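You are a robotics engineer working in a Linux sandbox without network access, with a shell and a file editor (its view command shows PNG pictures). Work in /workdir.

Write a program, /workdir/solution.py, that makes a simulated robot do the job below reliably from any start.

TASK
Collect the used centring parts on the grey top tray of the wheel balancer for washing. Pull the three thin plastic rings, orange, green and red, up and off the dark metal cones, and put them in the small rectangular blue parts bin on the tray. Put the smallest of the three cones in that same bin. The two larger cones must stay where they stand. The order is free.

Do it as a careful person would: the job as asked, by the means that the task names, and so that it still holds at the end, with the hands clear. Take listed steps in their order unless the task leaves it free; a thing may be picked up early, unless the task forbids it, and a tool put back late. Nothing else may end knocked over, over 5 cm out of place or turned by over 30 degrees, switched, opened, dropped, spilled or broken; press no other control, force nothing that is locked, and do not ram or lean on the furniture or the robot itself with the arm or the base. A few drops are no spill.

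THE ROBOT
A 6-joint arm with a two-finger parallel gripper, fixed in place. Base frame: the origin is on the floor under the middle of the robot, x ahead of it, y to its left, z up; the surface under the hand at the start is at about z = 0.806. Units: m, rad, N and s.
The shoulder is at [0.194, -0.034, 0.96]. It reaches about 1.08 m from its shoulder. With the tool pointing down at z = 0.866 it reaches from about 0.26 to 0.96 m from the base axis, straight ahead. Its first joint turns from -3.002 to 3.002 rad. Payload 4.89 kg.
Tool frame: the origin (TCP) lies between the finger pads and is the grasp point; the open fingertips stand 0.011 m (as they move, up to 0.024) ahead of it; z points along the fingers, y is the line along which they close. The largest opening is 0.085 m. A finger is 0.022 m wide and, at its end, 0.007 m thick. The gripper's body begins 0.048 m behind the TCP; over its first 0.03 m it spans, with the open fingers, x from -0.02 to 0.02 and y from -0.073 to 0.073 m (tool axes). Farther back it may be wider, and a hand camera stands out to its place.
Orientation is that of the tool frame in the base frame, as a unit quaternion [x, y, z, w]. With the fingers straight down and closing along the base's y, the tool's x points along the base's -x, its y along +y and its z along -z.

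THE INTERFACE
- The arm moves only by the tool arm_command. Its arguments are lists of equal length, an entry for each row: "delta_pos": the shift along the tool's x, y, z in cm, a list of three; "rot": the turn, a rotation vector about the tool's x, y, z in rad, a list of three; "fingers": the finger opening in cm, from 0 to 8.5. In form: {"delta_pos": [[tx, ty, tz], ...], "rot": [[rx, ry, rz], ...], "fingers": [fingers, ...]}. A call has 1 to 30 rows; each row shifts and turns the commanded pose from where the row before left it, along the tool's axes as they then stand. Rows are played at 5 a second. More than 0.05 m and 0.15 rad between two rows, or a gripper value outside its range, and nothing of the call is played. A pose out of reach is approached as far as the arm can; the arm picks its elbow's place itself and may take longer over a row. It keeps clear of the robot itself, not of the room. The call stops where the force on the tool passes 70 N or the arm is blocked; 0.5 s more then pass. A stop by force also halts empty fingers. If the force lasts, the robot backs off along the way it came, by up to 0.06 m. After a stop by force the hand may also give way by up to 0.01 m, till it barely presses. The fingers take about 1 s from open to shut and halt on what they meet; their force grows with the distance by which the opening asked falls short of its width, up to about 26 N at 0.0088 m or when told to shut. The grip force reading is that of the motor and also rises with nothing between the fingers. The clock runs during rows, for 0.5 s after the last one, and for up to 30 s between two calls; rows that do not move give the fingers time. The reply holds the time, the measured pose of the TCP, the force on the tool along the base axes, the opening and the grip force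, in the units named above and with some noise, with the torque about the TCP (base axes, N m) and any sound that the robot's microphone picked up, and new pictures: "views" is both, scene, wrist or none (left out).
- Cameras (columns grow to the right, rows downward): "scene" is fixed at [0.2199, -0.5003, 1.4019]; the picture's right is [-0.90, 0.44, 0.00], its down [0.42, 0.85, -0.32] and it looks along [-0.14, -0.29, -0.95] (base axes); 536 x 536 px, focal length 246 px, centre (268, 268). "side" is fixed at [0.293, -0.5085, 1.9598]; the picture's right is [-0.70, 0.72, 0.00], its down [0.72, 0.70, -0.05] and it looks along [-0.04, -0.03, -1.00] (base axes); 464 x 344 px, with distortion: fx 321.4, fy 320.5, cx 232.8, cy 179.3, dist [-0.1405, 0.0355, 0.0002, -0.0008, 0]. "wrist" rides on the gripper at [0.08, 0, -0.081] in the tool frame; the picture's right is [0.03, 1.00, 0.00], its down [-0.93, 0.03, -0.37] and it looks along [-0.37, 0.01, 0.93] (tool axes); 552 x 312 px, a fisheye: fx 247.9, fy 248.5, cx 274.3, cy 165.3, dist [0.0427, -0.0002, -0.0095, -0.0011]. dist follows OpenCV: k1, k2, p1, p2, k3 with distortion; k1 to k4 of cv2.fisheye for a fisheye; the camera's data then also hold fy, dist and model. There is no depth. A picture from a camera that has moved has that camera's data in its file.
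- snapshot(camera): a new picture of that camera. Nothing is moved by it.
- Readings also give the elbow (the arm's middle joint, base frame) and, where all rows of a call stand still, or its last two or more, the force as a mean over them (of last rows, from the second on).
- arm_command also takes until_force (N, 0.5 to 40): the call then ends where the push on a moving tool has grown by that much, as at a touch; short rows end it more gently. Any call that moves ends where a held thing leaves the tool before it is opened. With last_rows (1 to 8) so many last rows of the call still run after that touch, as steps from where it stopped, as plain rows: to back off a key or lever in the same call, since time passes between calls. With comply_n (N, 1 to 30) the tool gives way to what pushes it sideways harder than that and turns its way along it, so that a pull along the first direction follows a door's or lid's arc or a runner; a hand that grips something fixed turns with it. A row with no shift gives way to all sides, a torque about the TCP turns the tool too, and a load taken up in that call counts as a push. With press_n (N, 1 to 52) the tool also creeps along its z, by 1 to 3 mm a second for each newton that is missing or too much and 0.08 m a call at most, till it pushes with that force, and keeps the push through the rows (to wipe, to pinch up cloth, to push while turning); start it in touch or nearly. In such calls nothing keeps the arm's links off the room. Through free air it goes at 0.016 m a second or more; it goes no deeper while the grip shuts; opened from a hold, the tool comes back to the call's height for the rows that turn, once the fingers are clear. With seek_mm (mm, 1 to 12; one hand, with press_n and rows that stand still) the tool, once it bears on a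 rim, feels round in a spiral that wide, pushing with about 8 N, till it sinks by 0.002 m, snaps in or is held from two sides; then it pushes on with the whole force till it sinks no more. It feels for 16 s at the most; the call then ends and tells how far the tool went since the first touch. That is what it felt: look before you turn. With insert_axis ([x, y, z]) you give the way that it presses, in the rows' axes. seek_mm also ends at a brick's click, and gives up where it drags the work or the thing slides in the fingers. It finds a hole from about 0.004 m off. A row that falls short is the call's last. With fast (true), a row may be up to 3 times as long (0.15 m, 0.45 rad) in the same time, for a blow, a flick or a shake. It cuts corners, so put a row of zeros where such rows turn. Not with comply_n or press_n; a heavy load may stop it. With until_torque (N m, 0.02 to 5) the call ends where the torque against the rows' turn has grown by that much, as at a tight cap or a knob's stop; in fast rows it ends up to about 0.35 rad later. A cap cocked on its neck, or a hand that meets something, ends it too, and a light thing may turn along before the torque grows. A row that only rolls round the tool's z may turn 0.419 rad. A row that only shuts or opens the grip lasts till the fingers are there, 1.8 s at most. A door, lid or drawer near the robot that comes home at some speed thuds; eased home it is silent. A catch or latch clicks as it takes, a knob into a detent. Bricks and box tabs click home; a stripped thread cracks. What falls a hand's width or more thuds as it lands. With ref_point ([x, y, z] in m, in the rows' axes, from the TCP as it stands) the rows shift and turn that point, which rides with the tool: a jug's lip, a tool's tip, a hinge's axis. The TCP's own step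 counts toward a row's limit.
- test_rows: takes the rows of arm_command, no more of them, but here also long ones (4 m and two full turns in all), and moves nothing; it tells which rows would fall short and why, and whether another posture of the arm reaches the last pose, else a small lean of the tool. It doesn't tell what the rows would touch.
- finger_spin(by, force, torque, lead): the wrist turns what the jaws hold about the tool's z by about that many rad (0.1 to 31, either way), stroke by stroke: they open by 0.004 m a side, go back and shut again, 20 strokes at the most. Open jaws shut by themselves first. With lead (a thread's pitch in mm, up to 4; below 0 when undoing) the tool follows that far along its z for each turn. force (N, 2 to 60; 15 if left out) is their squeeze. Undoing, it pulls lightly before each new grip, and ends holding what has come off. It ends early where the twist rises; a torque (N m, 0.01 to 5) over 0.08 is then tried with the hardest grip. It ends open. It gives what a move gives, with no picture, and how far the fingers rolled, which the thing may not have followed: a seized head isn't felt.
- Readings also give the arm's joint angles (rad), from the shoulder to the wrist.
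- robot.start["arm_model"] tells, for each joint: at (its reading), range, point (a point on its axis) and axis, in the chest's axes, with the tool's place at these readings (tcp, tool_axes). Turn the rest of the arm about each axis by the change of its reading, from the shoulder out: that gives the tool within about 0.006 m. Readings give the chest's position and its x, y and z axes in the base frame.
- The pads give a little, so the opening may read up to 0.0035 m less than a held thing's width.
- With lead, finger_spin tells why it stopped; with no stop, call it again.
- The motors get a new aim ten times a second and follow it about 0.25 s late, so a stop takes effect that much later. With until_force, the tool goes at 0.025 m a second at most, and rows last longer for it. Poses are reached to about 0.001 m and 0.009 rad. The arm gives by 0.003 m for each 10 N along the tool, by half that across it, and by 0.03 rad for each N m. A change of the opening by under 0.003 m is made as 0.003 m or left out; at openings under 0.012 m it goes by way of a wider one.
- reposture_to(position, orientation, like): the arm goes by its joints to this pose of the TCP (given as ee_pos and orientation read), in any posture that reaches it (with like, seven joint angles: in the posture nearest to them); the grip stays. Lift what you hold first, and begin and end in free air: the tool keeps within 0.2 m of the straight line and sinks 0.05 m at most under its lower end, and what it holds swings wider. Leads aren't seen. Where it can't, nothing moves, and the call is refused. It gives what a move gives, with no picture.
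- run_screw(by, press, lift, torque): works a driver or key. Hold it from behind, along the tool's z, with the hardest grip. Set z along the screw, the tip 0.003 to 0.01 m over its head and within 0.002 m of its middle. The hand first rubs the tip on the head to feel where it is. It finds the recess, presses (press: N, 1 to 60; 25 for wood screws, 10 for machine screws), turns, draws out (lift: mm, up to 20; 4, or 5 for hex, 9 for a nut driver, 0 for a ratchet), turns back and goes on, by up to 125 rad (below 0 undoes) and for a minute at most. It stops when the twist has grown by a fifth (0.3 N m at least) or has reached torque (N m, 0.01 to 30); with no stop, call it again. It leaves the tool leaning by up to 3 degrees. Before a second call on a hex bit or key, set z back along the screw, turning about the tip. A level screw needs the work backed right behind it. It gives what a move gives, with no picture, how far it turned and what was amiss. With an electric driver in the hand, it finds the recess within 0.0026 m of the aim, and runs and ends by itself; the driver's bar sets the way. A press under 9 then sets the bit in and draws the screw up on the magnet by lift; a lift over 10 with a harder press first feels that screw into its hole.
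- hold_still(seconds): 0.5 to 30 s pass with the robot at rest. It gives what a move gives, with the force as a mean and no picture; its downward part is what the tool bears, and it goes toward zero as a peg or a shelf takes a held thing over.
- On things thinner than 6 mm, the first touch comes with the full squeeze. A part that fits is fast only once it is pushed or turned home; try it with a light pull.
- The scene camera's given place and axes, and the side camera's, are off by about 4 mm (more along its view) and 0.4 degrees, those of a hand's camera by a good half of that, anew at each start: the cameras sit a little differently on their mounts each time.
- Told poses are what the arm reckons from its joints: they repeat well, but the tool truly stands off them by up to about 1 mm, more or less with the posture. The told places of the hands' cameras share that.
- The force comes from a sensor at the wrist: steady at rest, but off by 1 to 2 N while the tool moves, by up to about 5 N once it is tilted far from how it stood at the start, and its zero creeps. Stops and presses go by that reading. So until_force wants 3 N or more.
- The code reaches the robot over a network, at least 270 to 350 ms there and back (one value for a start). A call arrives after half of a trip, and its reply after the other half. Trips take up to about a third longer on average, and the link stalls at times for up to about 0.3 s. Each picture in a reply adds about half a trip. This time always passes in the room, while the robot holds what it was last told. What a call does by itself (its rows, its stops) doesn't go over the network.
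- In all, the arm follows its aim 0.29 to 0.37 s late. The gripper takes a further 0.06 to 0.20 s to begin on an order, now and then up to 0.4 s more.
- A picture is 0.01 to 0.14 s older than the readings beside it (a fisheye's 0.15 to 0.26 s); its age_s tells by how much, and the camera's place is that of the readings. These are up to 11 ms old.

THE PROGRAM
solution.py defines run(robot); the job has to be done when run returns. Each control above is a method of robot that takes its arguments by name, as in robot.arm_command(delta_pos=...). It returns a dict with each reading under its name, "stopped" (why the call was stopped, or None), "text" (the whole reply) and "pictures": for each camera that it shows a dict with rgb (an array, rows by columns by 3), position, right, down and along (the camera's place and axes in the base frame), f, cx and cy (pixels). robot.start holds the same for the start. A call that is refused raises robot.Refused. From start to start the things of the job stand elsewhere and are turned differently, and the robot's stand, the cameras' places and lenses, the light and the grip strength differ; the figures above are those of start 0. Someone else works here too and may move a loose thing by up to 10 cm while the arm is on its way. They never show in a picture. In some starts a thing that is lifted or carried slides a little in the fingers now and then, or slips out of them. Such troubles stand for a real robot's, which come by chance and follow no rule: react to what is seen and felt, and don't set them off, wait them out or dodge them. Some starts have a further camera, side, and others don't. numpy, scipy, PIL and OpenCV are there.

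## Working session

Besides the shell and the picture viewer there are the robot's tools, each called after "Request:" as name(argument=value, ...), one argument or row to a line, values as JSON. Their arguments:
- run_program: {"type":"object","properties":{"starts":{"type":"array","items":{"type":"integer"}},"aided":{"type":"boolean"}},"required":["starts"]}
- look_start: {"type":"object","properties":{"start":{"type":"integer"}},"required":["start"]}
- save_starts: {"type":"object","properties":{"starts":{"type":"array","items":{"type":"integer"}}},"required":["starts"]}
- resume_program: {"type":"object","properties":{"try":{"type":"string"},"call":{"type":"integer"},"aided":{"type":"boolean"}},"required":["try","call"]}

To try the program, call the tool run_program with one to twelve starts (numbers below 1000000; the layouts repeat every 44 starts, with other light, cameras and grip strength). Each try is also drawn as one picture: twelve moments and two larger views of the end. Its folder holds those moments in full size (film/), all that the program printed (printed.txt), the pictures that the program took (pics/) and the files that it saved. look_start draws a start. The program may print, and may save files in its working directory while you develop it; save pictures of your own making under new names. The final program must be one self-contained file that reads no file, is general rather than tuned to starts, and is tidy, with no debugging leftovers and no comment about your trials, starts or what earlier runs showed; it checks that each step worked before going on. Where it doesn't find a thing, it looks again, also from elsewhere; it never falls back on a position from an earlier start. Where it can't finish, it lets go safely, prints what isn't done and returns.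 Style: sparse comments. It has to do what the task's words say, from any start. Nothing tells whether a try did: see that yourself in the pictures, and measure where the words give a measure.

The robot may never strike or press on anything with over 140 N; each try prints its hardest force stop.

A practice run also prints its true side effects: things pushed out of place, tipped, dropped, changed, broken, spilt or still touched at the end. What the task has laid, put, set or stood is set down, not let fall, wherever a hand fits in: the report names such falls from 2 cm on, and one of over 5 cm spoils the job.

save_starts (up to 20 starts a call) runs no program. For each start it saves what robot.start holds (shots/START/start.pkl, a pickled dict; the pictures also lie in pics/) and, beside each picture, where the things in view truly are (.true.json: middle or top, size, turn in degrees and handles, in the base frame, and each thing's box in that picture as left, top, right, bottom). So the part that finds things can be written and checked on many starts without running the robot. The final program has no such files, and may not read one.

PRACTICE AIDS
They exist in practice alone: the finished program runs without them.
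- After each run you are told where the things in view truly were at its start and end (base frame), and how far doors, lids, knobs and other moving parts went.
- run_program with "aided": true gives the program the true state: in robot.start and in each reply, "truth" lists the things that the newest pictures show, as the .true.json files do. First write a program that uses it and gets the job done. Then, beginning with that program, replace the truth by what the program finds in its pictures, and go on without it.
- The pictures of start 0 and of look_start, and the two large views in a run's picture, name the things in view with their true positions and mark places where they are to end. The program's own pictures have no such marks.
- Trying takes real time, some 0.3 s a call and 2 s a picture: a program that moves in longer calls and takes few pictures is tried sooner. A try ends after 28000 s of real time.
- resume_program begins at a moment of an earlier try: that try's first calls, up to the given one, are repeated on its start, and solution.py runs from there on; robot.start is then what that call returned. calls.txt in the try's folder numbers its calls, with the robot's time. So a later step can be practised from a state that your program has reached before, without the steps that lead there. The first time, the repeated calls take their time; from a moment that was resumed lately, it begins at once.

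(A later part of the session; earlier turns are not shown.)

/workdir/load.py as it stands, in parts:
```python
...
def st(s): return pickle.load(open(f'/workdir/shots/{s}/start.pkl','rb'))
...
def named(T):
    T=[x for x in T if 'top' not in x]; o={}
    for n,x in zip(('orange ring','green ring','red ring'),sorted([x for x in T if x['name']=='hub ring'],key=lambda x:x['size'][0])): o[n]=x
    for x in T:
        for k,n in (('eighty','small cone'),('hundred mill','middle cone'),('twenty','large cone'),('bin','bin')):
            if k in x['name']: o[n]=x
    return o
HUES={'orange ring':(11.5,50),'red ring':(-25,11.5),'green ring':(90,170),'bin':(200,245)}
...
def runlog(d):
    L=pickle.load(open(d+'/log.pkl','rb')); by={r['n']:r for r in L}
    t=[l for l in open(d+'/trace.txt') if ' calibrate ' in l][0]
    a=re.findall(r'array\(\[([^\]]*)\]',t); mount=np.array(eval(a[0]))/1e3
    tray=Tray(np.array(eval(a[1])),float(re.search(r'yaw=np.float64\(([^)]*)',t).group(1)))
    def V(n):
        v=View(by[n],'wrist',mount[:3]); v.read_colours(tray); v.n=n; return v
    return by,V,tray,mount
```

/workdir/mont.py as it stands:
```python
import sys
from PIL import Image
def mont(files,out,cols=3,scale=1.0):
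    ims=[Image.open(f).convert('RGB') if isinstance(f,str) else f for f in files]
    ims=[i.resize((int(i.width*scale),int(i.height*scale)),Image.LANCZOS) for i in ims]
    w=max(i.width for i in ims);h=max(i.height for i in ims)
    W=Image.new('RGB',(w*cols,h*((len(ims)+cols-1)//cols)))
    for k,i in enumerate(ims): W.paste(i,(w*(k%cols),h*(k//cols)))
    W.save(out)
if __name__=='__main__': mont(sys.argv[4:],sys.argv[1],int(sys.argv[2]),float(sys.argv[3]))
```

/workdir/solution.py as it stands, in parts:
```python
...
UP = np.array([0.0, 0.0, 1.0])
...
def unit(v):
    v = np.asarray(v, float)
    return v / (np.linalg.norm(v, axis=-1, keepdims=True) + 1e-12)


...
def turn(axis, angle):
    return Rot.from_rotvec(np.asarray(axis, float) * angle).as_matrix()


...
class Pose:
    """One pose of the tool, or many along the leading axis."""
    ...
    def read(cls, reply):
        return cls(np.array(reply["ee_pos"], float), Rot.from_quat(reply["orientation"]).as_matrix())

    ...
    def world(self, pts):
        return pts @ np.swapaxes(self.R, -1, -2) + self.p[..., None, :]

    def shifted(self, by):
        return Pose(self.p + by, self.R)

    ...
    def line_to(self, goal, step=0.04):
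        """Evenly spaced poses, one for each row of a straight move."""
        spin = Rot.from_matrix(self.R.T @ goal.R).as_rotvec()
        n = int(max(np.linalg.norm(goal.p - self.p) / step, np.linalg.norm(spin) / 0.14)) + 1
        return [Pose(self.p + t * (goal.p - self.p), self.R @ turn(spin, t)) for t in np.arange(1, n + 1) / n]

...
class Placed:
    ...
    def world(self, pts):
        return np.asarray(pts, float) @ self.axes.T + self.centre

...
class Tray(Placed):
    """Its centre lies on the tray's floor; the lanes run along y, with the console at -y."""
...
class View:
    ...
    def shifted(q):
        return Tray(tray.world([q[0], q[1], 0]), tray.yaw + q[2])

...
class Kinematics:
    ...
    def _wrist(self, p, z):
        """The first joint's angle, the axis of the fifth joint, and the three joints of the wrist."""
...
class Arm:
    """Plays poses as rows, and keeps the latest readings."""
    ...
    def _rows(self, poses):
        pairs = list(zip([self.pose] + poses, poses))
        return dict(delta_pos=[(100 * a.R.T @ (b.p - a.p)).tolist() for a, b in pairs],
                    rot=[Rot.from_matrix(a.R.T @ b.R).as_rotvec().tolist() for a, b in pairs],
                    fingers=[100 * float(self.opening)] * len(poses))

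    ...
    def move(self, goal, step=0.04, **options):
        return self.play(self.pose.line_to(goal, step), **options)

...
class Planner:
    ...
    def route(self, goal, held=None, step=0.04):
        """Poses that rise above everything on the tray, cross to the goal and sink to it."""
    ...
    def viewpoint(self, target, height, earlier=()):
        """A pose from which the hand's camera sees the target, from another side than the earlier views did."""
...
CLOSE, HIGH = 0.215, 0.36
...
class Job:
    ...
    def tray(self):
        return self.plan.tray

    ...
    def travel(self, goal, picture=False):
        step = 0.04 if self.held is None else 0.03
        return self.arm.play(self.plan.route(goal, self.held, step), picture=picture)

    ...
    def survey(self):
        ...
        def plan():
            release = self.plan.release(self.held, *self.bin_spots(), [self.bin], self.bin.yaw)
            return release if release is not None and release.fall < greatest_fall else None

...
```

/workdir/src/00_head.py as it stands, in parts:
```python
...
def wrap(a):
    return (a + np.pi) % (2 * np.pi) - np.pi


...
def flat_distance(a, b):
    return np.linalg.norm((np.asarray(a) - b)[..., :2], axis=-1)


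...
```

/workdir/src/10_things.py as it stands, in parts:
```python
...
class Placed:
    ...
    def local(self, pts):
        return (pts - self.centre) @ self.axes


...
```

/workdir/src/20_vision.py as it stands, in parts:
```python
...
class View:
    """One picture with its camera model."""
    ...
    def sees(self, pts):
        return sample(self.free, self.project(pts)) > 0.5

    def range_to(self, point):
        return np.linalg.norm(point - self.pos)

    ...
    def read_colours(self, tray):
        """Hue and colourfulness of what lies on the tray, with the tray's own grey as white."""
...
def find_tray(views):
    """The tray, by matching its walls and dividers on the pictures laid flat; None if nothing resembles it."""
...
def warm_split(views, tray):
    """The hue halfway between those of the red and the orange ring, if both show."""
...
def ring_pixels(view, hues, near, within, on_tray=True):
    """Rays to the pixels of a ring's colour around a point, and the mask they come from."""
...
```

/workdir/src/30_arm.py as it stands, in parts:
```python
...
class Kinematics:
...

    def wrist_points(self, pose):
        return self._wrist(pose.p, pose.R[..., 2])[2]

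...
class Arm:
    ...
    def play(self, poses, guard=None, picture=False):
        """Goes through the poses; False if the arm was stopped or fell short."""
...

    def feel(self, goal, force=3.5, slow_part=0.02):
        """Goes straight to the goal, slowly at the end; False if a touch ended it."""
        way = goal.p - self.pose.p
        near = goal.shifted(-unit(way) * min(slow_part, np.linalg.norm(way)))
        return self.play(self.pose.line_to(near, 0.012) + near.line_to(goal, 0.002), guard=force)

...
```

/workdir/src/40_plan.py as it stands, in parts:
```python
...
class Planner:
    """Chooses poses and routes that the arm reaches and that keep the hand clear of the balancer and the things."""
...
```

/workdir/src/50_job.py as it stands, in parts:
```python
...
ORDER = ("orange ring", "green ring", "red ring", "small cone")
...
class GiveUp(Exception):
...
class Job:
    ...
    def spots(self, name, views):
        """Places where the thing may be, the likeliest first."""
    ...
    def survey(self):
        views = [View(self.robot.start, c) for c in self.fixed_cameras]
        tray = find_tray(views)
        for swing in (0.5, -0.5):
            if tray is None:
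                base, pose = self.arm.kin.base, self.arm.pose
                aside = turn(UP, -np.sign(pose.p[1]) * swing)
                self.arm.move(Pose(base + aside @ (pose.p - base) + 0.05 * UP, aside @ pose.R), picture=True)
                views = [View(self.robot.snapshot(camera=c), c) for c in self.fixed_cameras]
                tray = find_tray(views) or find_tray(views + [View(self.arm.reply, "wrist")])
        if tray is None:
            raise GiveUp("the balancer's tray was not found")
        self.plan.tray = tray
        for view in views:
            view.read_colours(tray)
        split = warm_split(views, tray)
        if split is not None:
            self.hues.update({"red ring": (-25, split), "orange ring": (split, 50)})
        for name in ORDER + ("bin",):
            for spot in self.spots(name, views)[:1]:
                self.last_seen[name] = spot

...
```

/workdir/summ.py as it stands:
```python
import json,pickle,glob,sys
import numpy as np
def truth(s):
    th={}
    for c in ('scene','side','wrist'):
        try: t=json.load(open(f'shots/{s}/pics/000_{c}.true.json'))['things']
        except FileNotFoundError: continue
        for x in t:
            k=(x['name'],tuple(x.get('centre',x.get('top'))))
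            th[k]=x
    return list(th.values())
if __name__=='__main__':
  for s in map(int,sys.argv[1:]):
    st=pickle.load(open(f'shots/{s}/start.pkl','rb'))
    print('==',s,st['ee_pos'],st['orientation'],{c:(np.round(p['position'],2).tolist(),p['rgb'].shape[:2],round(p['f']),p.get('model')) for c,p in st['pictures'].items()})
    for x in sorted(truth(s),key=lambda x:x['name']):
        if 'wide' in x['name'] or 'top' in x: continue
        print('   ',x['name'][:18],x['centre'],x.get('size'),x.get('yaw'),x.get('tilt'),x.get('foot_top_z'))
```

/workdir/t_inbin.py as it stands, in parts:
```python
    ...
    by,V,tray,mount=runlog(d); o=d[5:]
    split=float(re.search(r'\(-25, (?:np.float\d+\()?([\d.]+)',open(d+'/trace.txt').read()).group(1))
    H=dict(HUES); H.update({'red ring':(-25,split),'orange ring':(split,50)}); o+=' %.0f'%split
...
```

View /workdir/runs/023_start43/film.png

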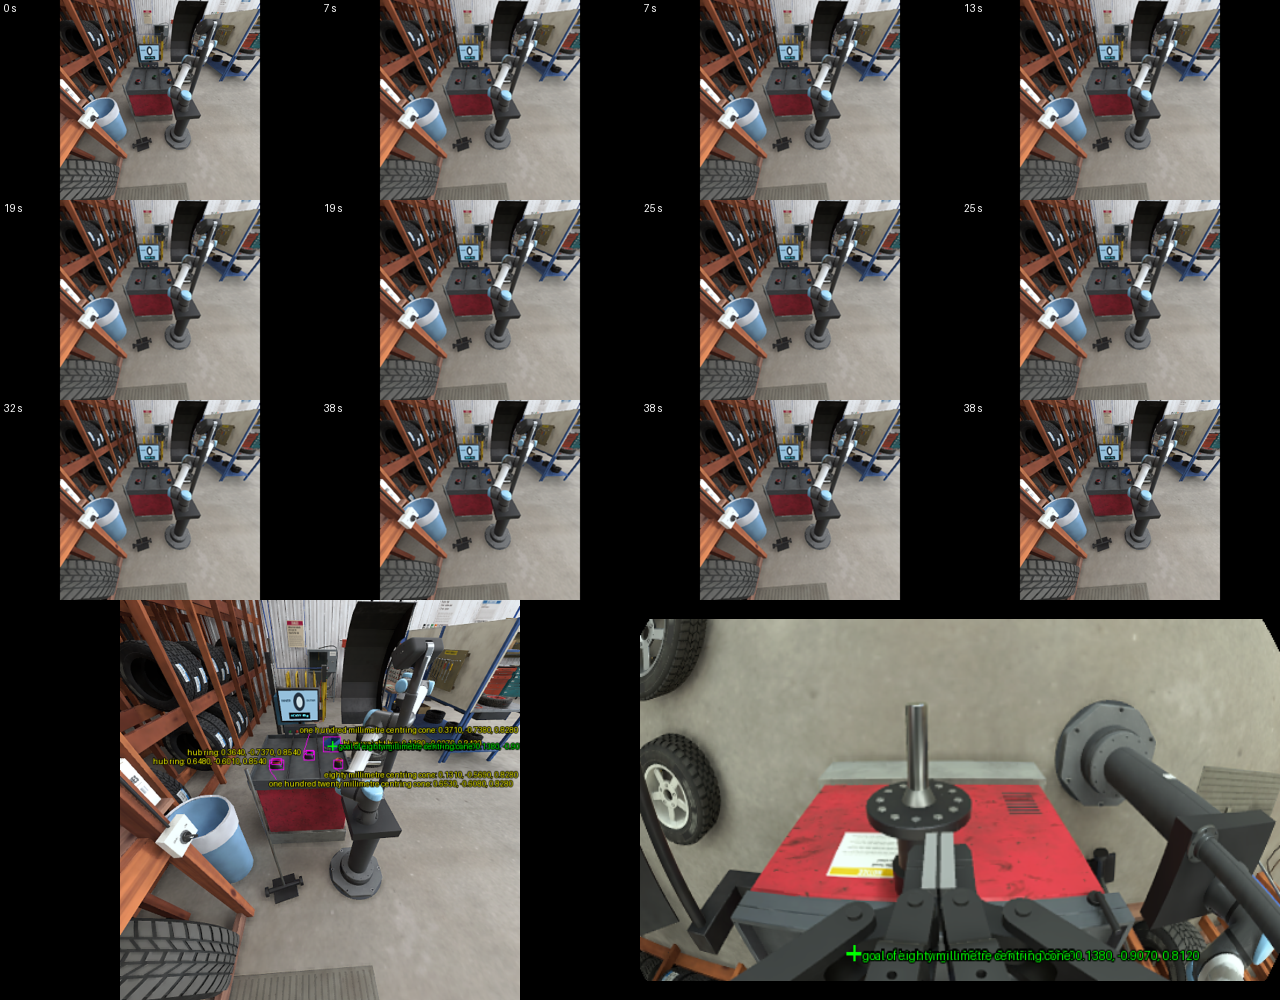

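```bash
cd /workdir && cat > dev/w3.py <<'E'
def run(robot):
    arm=Arm(robot); base=arm.kin.base; p=arm.pose
    def sw(a,spin=True):
        T=turn(UP,a); return Pose(base+T@(p.p-base),T@p.R if spin else p.R)
    rad=unit((p.p-base)*[1,1,0])
    for name,g in [('swing.01',sw(0.01)),('swing.04',sw(0.04)),('swing.3',sw(0.3)),('swing-.04',sw(-0.04)),('out',p.shifted(0.005*rad)),('in',p.shifted(-0.04*rad)),('in2',p.shifted(-0.2*rad)),('up',p.shifted(0.01*UP)),('down',p.shifted(-0.04*UP))]:
        r=robot.test_rows(**arm._rows(p.line_to(g)))
        print(name,r['text'][:260].replace('\n',' | '))
    job=Job(robot); job.survey()
    g=job.plan.viewpoint(job.tray.world(Tray.OVERVIEW)[0],HIGH)
    for q in job.plan.route(g)[:14]: print(np.round(q.p,3), round(float(arm.kin._wrist(q.p,q.R[:,2])[0]),3))
    print(arm.move(sw(0.45)), arm.reply['text'][:500])
E
cat src/*.py dev/w3.py > solution.py
```

```text
(no output)
```

Request:
run_program(
  starts=[43],
  aided=true,
)

```text
start 43: the program ran to its end; ended at 6 s after 10 calls; force stops 0; side effects: none; picture: runs/024_start43/film.png
truly, at the start (base frame, m): hub ring middle [0.364, -0.737, 0.854], turned -83.0 degrees; blue weight bin top [0.138, -0.907, 0.809], turned 142.0 degrees; hub ring middle [0.648, -0.601, 0.854], turned 35.0 degrees; hub ring middle [0.122, -0.574, 0.854], turned 152.0 degrees; blue weight bin middle [0.138, -0.907, 0.842], turned 142.0 degrees; eighty millimetre centring cone middle [0.131, -0.569, 0.828], turned 74.0 degrees; one hundred millimetre centring cone middle [0.371, -0.738, 0.828], turned -170.0 degrees; one hundred twenty millimetre centring cone middle [0.653, -0.608, 0.828], turned -63.0 degrees
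truly, at the end (base frame, m): hub ring middle [0.364, -0.737, 0.854], turned -83.0 degrees; blue weight bin top [0.138, -0.907, 0.809], turned 142.0 degrees; hub ring middle [0.648, -0.601, 0.854], turned 35.0 degrees; hub ring middle [0.122, -0.574, 0.854], turned 152.0 degrees; blue weight bin middle [0.138, -0.907, 0.842], turned 142.0 degrees; eighty millimetre centring cone middle [0.131, -0.569, 0.828], turned 74.0 degrees; one hundred millimetre centring cone middle [0.371, -0.738, 0.828], turned -170.0 degrees; one hundred twenty millimetre centring cone middle [0.653, -0.608, 0.828], turned -63.0 degrees
swing.01 every row is in reach
swing.04 every row is in reach
swing.3 would fall short: row 1, 2 (row 1: the arm would meet the robot's body; short by 0.031 m and 0.035 rad; another posture of the arm reaches the last pose)
swing-.04 would fall short: row 1 (row 1: the arm would meet the robot's body; short by 0.029 m and 0.035 rad; no clear posture reaches the last pose from here; it does with the tool turned by [-0.384, -0.349, 0.0] rad about the base axes)
out every row is in reach
in would fall short: row 1 (row 1: the arm would meet the robot's body; short by 0.04 m and 0.0 rad; no clear posture reaches the last pose from here)
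in2 would fall short: row 1, 2, 3, 4, 5 (row 1: the arm would meet the robot's body; short by 0.04 m and 0.0 rad; no clear posture reaches the last pose from here)
up every row is in reach
down would fall short: row 1, 2 (row 1: the arm would meet the robot's body; short by 0.02 m and 0.0 rad; no clear posture reaches the last pose from here)
[-0.298 -0.712  1.124] -2.205
[-0.262 -0.723  1.124] -2.159
[-0.227 -0.734  1.124] -2.113
[-0.191 -0.745  1.124] -2.067
[-0.156 -0.756  1.124] -2.019
[-0.12  -0.767  1.124] -1.972
[-0.085 -0.778  1.124] -1.924
[-0.049 -0.789  1.124] -1.877
[-0.014 -0.8    1.124] -1.83
[-0.006 -0.77   1.12 ] -1.83
[ 0.003 -0.739  1.116] -1.83
[ 0.01  -0.712  1.112] -1.83
[ 0.017 -0.685  1.108] -1.83
[ 0.023 -0.663  1.104] -1.83
False clock: 6.2
ee_pos: [-0.3322, -0.701, 1.1234]
orientation: [0.0, 1.0, 0.002, 0.0]
contact_force: [-0.1, -0.5, 0.3]
wrist_torque: [0.07, -0.02, -0.01]
width: 0.0852
grip_force: 0.0
joint angles: [-2.248, 0.862, 0.0, 0.374, 1.232, 1.573, -2.248]
elbow: [-0.137, -0.2558, 1.2371]
out of reach, approached as far as the arm can: row 1 (row 1: the arm would meet the robot's body; short by 0.039 m and 0.052 rad)
joints allow a turn about the tool's z of: [5.236, -0.698]
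chest position: [-0.0, 0.0001, 0.9
```

```bash
cd /workdir && python3 - <<'E'
p='src/30_arm.py'; s=open(p).read()
s=s.replace('''    def wrist_points(self, pose):''','''    def swing(self, pose):
        return self._wrist(pose.p, pose.R[..., 2])[0]

    def wrist_points(self, pose):''')
s=s.replace('''    def feel(self, goal''','''    def swing_to(self, angle, **options):
        """Turns the first joint alone, which is what keeps the arm clear of the post behind the base."""
        base, pose = self.kin.base, self.pose
        by = np.clip(angle, -self.kin.SWING, self.kin.SWING) - self.kin.swing(pose)
        turns = [turn(UP, a) for a in np.linspace(0, by, 2 + int(abs(by) / 0.03))[1:]]
        return self.play([Pose(base + t @ (pose.p - base), t @ pose.R) for t in turns], **options)

    def feel(self, goal''')
open(p,'w').write(s)
E
cat > dev/w3.py <<'E'
def run(robot):
    job=Job(robot); arm=job.arm
    print(robot.start['joint angles'],robot.start['elbow'],robot.start['pictures']['scene']['position'])
    print(arm.swing_to(arm.kin.swing(arm.pose)), arm.reply['joint angles'],[l for l in arm.reply['text'].split('\n') if 'reach' in l])
    job.survey()
    g=job.plan.viewpoint(job.tray.world(Tray.OVERVIEW)[0],HIGH)
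    print(job.travel(g),[l for l in arm.reply['text'].split('\n') if 'reach' in l])
E
cat src/*.py dev/w3.py > solution.py
```

```text
(no output)
```

Request:
run_program(
  starts=[43],
  aided=true,
)

```text
start 43: the program ran to its end; ended at 9 s after 2 calls; force stops 0; side effects: none; picture: runs/025_start43/film.png
truly, at the start (base frame, m): hub ring middle [0.364, -0.737, 0.854], turned -83.0 degrees; blue weight bin top [0.138, -0.907, 0.809], turned 142.0 degrees; hub ring middle [0.648, -0.601, 0.854], turned 35.0 degrees; hub ring middle [0.122, -0.574, 0.854], turned 152.0 degrees; blue weight bin middle [0.138, -0.907, 0.842], turned 142.0 degrees; eighty millimetre centring cone middle [0.131, -0.569, 0.828], turned 74.0 degrees; one hundred millimetre centring cone middle [0.371, -0.738, 0.828], turned -170.0 degrees; one hundred twenty millimetre centring cone middle [0.653, -0.608, 0.828], turned -63.0 degrees
truly, at the end (base frame, m): hub ring middle [0.364, -0.737, 0.854], turned -83.0 degrees; blue weight bin top [0.138, -0.907, 0.809], turned 142.0 degrees; hub ring middle [0.648, -0.601, 0.854], turned 35.0 degrees; hub ring middle [0.122, -0.574, 0.854], turned 152.0 degrees; blue weight bin middle [0.138, -0.907, 0.842], turned 142.0 degrees; eighty millimetre centring cone middle [0.131, -0.569, 0.828], turned 74.0 degrees; one hundred millimetre centring cone middle [0.371, -0.738, 0.828], turned -170.0 degrees; one hundred twenty millimetre centring cone middle [0.653, -0.608, 0.828], turned -63.0 degrees; wide wheel balancer distance arm middle [0.037, -0.396, 0.809], slid to -0.0 (shut 0.0, open 0.18)
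truly, parts that move: wide wheel balancer shaft turns from 0 (shut) to 360 (open) degrees: -0 at the start, -0 to -0 on the way, -0 at the end; wide wheel balancer distance arm slides from 0 (shut) to 180 (open) mm: -0 at the start, -0 to -0 on the way, -0 at the end
[-2.25, 0.864, 0.0, 0.368, 1.23, 1.573, -2.248] [-0.1369, -0.256, 1.2359] [0.3999 0.6487 1.5613]
True [-1.831, 0.857, 0.0, 0.382, 1.241, 1.574, -2.246] []
True []
```

Request:
save_starts(
  starts=[87,131,175,219,263,91,135,63,107,92,136,81,125,95,139,60,61,62,64,65],
)

```text
shots/87: start.pkl, pics/000_scene.true.json, pics/000_wrist.true.json, pics/000_side.true.json
shots/131: start.pkl, pics/000_scene.true.json, pics/000_wrist.true.json, pics/000_side.true.json
shots/175: start.pkl, pics/000_scene.true.json, pics/000_wrist.true.json, pics/000_side.true.json
shots/219: start.pkl, pics/000_scene.true.json, pics/000_wrist.true.json, pics/000_side.true.json
shots/263: start.pkl, pics/000_scene.true.json, pics/000_wrist.true.json, pics/000_side.true.json
shots/91: start.pkl, pics/000_scene.true.json, pics/000_wrist.true.json, pics/000_side.true.json
shots/135: start.pkl, pics/000_scene.true.json, pics/000_wrist.true.json, pics/000_side.true.json
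shots/63: start.pkl, pics/000_scene.true.json, pics/000_wrist.true.json, pics/000_side.true.json
shots/107: start.pkl, pics/000_scene.true.json, pics/000_wrist.true.json, pics/000_side.true.json
shots/92: start.pkl, pics/000_scene.true.json, pics/000_wrist.true.json, pics/000_side.true.json
shots/136: start.pkl, pics/000_scene.true.json, pics/000_wrist.true.json, pics/000_side.true.json
shots/81: start.pkl, pics/000_scene.true.json, pics/000_wrist.true.json, pics/000_side.true.json
shots/125: start.pkl, pics/000_scene.true.json, pics/000_wrist.true.json, pics/000_side.true.json
shots/95: start.pkl, pics/000_scene.true.json, pics/000_wrist.true.json, pics/000_side.true.json
shots/139: start.pkl, pics/000_scene.true.json, pics/000_wrist.true.json, pics/000_side.true.json
shots/60: start.pkl, pics/000_scene.true.json, pics/000_wrist.true.json, pics/000_side.true.json
shots/61: start.pkl, pics/000_scene.true.json, pics/000_wrist.true.json, pics/000_side.true.json
shots/62: start.pkl, pics/000_scene.true.json, pics/000_wrist.true.json, pics/000_side.true.json
shots/64: start.pkl, pics/000_scene.true.json, pics/000_wrist.true.json, pics/000_side.true.json
shots/65: start.pkl, pics/000_scene.true.json, pics/000_wrist.true.json, pics/000_side.true.json
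```

```bash
cd /workdir && python3 - <<'E'
p='src/50_job.py'; s=open(p).read()
a=s.index('        for swing in (0.5, -0.5):'); b=s.index('        if tray is None:\n            raise GiveUp("the balancer')
s=s[:a]+'''        swing = self.arm.kin.swing(self.arm.pose)
        self.arm.swing_to(swing)
        for aside in (0.5, -0.5):
            if tray is None:
                self.arm.swing_to(swing + aside, picture=True)
                views = [View(self.robot.snapshot(camera=c), c) for c in self.fixed_cameras]
                tray = find_tray(views) or find_tray(views + [View(self.arm.reply, "wrist")])
'''+s[b:]
open(p,'w').write(s)
E
python3 - <<'E'
from load import *
for d in [87, 131, 175, 219, 263, 91, 135, 63, 107, 92, 136, 81, 125, 95, 139, 60, 61, 62, 64, 65]:
    s=st(d); print(d,d%44,s['joint angles'],s['ee_pos'],list(s['pictures']),np.round(s['pictures']['scene']['position'],2))
E
cat t_coarse.py
```

```text
87 43 [-1.677, 0.021, 0.0, 1.44, 1.463, 1.571, -1.677] [0.1407, -0.5103, 1.1855] ['scene', 'wrist', 'side'] [ 0.05 -0.65  1.4 ]
131 43 [-2.056, 0.756, 0.0, 0.709, 1.464, 1.573, -2.056] [-0.1864, -0.7532, 1.0698] ['scene', 'wrist', 'side'] [ 0.4 -0.5  1.4]
175 43 [-1.517, 0.072, 0.0, 1.581, 1.646, 1.573, -1.52] [0.2213, -0.5115, 1.1098] ['scene', 'wrist', 'side'] [0.4 0.5 1.4]
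219 43 [-1.689, 0.101, 0.0, 1.386, 1.485, 1.571, -1.689] [0.1305, -0.5452, 1.1738] ['scene', 'wrist', 'side'] [ 0.05 -0.65  1.4 ]
263 43 [-1.136, -0.178, 0.0, 1.759, 1.585, 1.571, -1.14] [0.3574, -0.3226, 1.1325] ['scene', 'wrist', 'side'] [ 0.05 -0.65  1.56]
91 3 [-1.234, -0.01, 0.0, 1.587, 1.574, 1.571, -1.232] [0.348, -0.4152, 1.1403] ['scene', 'wrist', 'side'] [ 0.05 -0.65  1.56]
135 3 [-0.775, 0.005, 0.0, 1.59, 1.595, 1.571, -0.775] [0.5071, -0.2497, 1.1335] ['scene', 'wrist', 'side'] [ 0.22 -0.65  1.56]
63 19 [-2.004, 0.745, 0.0, 0.707, 1.454, 1.571, -2.004] [-0.1456, -0.7623, 1.076] ['scene', 'wrist', 'side'] [ 0.05 -0.65  1.57]
107 19 [-1.342, -0.106, 0.0, 1.536, 1.429, 1.567, -1.339] [0.2916, -0.401, 1.1954] ['scene', 'wrist', 'side'] [ 0.22 -0.5   1.57]
92 4 [-2.07, 0.78, 0.0, 0.572, 1.353, 1.571, -2.068] [-0.1961, -0.7507, 1.1048] ['scene', 'wrist', 'side'] [ 0.05 -0.5   1.41]
136 4 [-0.881, 0.01, 0.0, 1.426, 1.438, 1.571, -0.883] [0.4772, -0.2952, 1.1952] ['scene', 'wrist', 'side'] [ 0.22 -0.5   1.57]
81 37 [-0.862, 0.188, 0.0, 1.489, 1.679, 1.571, -0.862] [0.5322, -0.3456, 1.0938] ['scene', 'wrist', 'side'] [ 0.22 -0.65  1.56]
125 37 [-0.841, 0.002, 0.0, 1.485, 1.487, 1.571, -0.841] [0.4873, -0.2772, 1.1757] ['scene', 'wrist', 'side'] [ 0.22 -0.5   1.56]
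95 7 [-1.648, 0.093, 0.0, 1.412, 1.506, 1.573, -1.648] [0.1523, -0.5396, 1.1674] ['scene', 'wrist', 'side'] [ 0.4  -0.65  1.57]
139 7 [-1.635, -0.098, 0.0, 1.682, 1.587, 1.571, -1.635] [0.1647, -0.459, 1.1356] ['scene', 'wrist', 'side'] [ 0.05 -0.65  1.41]
60 16 [-0.862, 0.002, 0.0, 1.522, 1.524, 1.567, -0.86] [0.4829, -0.2857, 1.1608] ['scene', 'wrist', 'side'] [ 0.22 -0.65  1.41]
61 17 [-1.717, 0.171, 0.0, 1.47, 1.642, 1.571, -1.719] [0.11, -0.5771, 1.1095] ['scene', 'wrist', 'side'] [ 0.4  -0.5   1.57]
62 18 [-1.187, 0.04, 0.0, 1.408, 1.449, 1.569, -1.187] [0.3737, -0.4195, 1.1907] ['scene', 'wrist', 'side'] [ 0.05 -0.5   1.57]
64 20 [-1.178, 0.038, 0.0, 1.424, 1.463, 1.569, -1.178] [0.3776, -0.4161, 1.1843] ['scene', 'wrist', 'side'] [ 0.05 -0.65  1.4 ]
65 21 [-1.395, 0.232, 0.0, 1.424, 1.658, 1.571, -1.395] [0.2945, -0.5559, 1.0981] ['scene', 'wrist', 'side'] [0.4  0.5  1.41]
from load import *
cams=sys.argv[1].split(',')
for s in map(int,sys.argv[2:]):
    S=st(s); T=named(truth(s)); t0=time.time()
    V=[View(S,c) for c in cams]
    tray=find_tray([v for v in V if not v.on_hand]); t1=time.time()
    if tray is None: print(s,'NO TRAY'); continue
    for v in V: v.read_colours(tray)
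    o=f'{s:2d} '
    for n in RING_RADII:
        sp=colour_spots(V,tray,HUES[n],0.03,1e-4)
        if not sp: o+=f'{n[:3]} MISSING '; continue
        r=fit_ring(n,Part.ring(n,sp[0],UP,RING_RADII[n]),V,HUES[n],any_way=True,trust=(0.02,5,0.002))
        o+=f"{n[:3]} {1e3*flat_distance(sp[0],T[n]['centre']):3.0f} {1e3*np.linalg.norm(r.centre-T[n]['centre']):3.0f} " if r else 'nofit '
    t2=time.time(); C=find_cones(V,tray); t3=time.time()
    for n in CONE_RADII: o+=f"| {n[:3]} {C[n][0]:.2f} {1e3*flat_distance(C[n][1].centre,T[n]['centre']):3.0f} " if n in C else f'| {n[:3]} MISSING  '
    sp=colour_spots(V,tray,HUES['bin'],0.05,2e-3)
    if sp:
        b,sc=fit_bin(Bin(sp[0]-0.03*UP,0),V,HUES['bin'],any_way=True)
        o+=f"| bin {sc:.2f} {1e3*flat_distance(b.centre,T['bin']['centre']):3.0f} {np.degrees(wrap(b.yaw-np.radians(T['bin']['yaw']))):4.0f} {b.scale/T['bin']['size'][1]*0.16:.2f}"
    print(o,f'  t {t1-t0:.1f} {t2-t1:.1f} {t3-t2:.1f} {time.time()-t3:.1f}')
```

```bash
cd /workdir && cat > t_survey.py <<'E'
from load import *
from multiprocessing import Pool
cv2.setNumThreads(1)
def one(s):
    S=st(s); T=named(truth(s)); out=''; ref=None
    for cams in (('scene','side'),('scene',)):
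        V=[View(S,c) for c in cams if c in S['pictures']]
        tray=find_tray(V); o=''
        if tray is None: out+=f' [{len(cams)}] NO TRAY'; continue
        if ref is None:
            ref=tray
            loc=[tray.local(np.array(T[n]['centre'])) for n in ('bin','large cone')]
            if not(-0.32<loc[0][0]<-0.19 and 0.16<loc[1][0]<0.32): o+=' odd tray %s'%np.round(loc,2)[:,:2].tolist()
        elif flat_distance(ref.centre,tray.centre)>0.02 or abs(wrap(ref.yaw-tray.yaw))>0.03: o+=' tray off %.0f %.2f'%(1e3*flat_distance(ref.centre,tray.centre),wrap(ref.yaw-tray.yaw))
        for v in V: v.read_colours(tray)
        job=Job.__new__(Job); job.plan=Planner.__new__(Planner); job.plan.tray=tray; job.hues=dict(HUES); job.handled=set()
        split=warm_split(V,tray)
        if split is not None: job.hues.update({"red ring": (-25, split), "orange ring": (split, 50)})
        if split is None or not 6<split<17: o+=' split %s'%split
        for n in ORDER+('bin',):
            sp=job.spots(n,V)
            if n not in T: o+=' (%s unseen)'%n
            elif not sp: o+=' no '+n.split()[0]
            elif flat_distance(sp[0],T[n]['centre'])>0.06: o+=' %s off %.0f'%(n.split()[0],1e3*flat_distance(sp[0],T[n]['centre']))
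        if o: out+=f' [{len(cams)}]'+o
    return f'{s}{out}' if out else None
ss=[int(a) for a in sys.argv[1:]] or sorted(int(d) for d in os.listdir('shots'))
with Pool(4) as p:
    for o in p.imap(one,ss):
        if o: print(o)
print(len(ss),'checked')
E
nproc; time OMP_NUM_THREADS=1 OPENBLAS_NUM_THREADS=1 python3 t_survey.py
```

```text
2
2 [1] split None
6 [1] small off 495
8 [1] small off 378
10 [2] small off 203
14 [1] tray off 31 -0.01 green off 69
17 [2] small off 695 [1] small off 721
18 [2] small off 186
22 [2] small off 359 [1] small off 352
26 [2] small off 574 [1] tray off 27 0.01 orange off 63
30 [2] small off 265 [1] small off 271
33 [2] small off 173 [1] small off 496
36 [1] small off 303
37 [2] split 4.6739616
38 [1] split 17.032951
42 [2] small off 288 [1] tray off 33 0.02 small off 115
43 [2] small off 301 [1] tray off 37 -0.01 small off 205
45 [1] tray off 8 -0.03 split 4.242489
49 [1] tray off 30 -0.01 small off 548
52 [2] small off 274 [1] small off 470
53 [2] small off 262 [1] small off 560
61 [2] split 5.6040955 small off 695 [1] small off 712
62 [2] small off 697 [1] small off 548
87 [2] small off 557
107 [1] split 3.8312569
131 [2] small off 211 [1] small off 529
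175 [2] green off 60 small off 566 [1] tray off 96 0.03 orange off 64 green off 66 red off 61 small off 541 bin off 82
219 [2] small off 226
263 [2] small off 214
80 checked
real	2m52.932s
user	5m39.001s
sys	0m2.708s
```

```bash
cd /workdir && cat > t_hue.py <<'E'
from load import *
for d in sorted(glob.glob('runs/01[479]_*')+glob.glob('runs/023_*')):
    try: by,V,tray,mount=runlog(d)
    except Exception: continue
    split=float(re.search(r'\(-25, (?:np.float\d+\()?([\d.]+)',open(d+'/trace.txt').read()).group(1))
    sizes=sorted({x['size'][0] for r in by.values() for x in r.get('truth') or [] if x['name']=='hub ring'})
    H={0:[],2:[],1:[]}
    for n,r in by.items():
        if 'wrist' not in (r.get('pictures') or {}) or n<1: continue
        v=V(n); rings=[x for x in r['truth'] if x['name']=='hub ring']
        for x in rings:
            k=sizes.index(x['size'][0]); c=np.array(x['centre'])
            if v.range_to(c)>0.35 or not v.sees(c): continue
            if any(y is not x and flat_distance(y['centre'],c)<0.15 for y in rings): continue
            m=ring_pixels(v,(-25,50) if k!=1 else (80,180),c,0.05,False)[1]>0
            if m.sum()>50: H[k].append(np.percentile(v.hue[m],[5,50,95]))
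    r,o,g=np.array(H[2]),np.array(H[0]),np.array(H[1])
    print(d[9:],'split %.0f  red med %.0f hi %.0f | orange lo %.0f med %.0f | green %.0f..%.0f'%(split,np.median(r[:,1]),r[:,2].max(),o[:,0].min(),np.median(o[:,1]),g[:,0].min(),g[:,2].max()))
E
python3 t_hue.py | awk '{printf "%s   ",$0; if(NR%2==0) print ""}'
```

```text
start13 split 7  red med 5 hi 5 | orange lo 3 med 21 | green 128..134   start20 split 9  red med -4 hi -4 | orange lo 11 med 15 | green 117..133   
start38 split 15  red med 6 hi 8 | orange lo 18 med 24 | green 130..142   start5 split 11  red med 4 hi 5 | orange lo 14 med 21 | green 129..138   
start6 split 15  red med 3 hi 4 | orange lo 17 med 23 | green 128..135   start7 split 14  red med 5 hi 6 | orange lo 18 med 23 | green 129..139   
start8 split 13  red med 1 hi 2 | orange lo 14 med 19 | green 125..138   start9 split 13  red med 6 hi 7 | orange lo 19 med 24 | green 113..141   Traceback (most recent call last):
  File "/workdir/t_hue.py", line 18, in <module>
    print(d[9:],'split %.0f  red med %.0f hi %.0f | orange lo %.0f med %.0f | green %.0f..%.0f'%(split,np.median(r[:,1]),r[:,2].max(),o[:,0].min(),np.median(o[:,1]),g[:,0].min(),g[:,2].max()))
                                                                                                                                                                     ~^^^^^
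IndexError: too many indices for array: array is 1-dimensional, but 2 were indexed
```

```bash
cd /workdir && sed -i 's/r,o,g=np.array(H\[2\]),np.array(H\[0\]),np.array(H\[1\])/r,o,g=[np.array(H[k] or [[np.nan]*3]) for k in (2,0,1)]/; s/split %.0f  red med %.0f hi %.0f | orange lo %.0f med %.0f | green %.0f..%.0f/s%.0f r%.0f,%.0f o%.0f,%.0f g%.0f..%.0f/; s/d\[9:\]/d[14:]+":"/' t_hue.py && python3 t_hue.py | awk '{printf "%s   ",$0; if(NR%4==0) print ""}'
```

```text
13: s7 r5,5 o3,21 g128..134   20: s9 r-4,-4 o11,15 g117..133   38: s15 r6,8 o18,24 g130..142   5: s11 r4,5 o14,21 g129..138   
6: s15 r3,4 o17,23 g128..135   7: s14 r5,6 o18,23 g129..139   8: s13 r1,2 o14,19 g125..138   9: s13 r6,7 o19,24 g113..141   
10: s7 r2,3 o19,22 gnan..nan   11: s10 r-5,-4 o6,16 g112..129   12: s9 r-1,1 o12,20 g122..128   13: s7 r5,5 o4,21 g128..134   
14: s13 r4,4 o12,22 gnan..nan   15: s13 r-2,-1 o12,18 g121..133   16: s10 r8,8 o17,24 g131..141   17: s12 r-2,-1 o8,22 g124..132   
18: s12 r-1,0 o11,21 g120..133   19: s7 r0,1 o15,20 g123..132   21: s7 r4,5 o15,26 g129..139   22: s9 r-0,0 o12,22 g120..135   
22: s9 r-1,-0 o12,22 g120..135   23: s9 r-4,-3 o17,18 g119..129   24: s8 r6,7 o17,26 gnan..nan   25: s13 r6,7 o19,28 g125..135   
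26: s12 r8,9 o17,29 g119..139   27: s8 r2,3 o15,21 g124..139   28: s16 r6,6 o17,24 gnan..nan   29: s14 r9,10 o20,28 g132..142   
30: s10 r2,3 o13,22 g124..135   32: s15 r4,5 o11,21 g123..137   33: s11 r2,3 o14,25 g124..134   34: s11 r6,7 o16,24 g127..138   
35: s10 r1,2 o13,21 gnan..nan   36: s11 r1,2 o15,21 g124..137   37: s5 r-4,-3 o7,19 gnan..nan   39: s14 r7,8 o18,26 g127..137   
40: s10 r6,7 o18,24 gnan..nan   41: s10 r2,3 o16,21 g122..135   50: s10 r1,2 o15,21 g125..131   56: s7 r-3,-2 o12,14 g121..129   
57: s15 r2,3 o16,21 g120..152   58: s13 r10,11 o19,27 g133..142   66: s11 r6,7 o14,25 g124..140   
```

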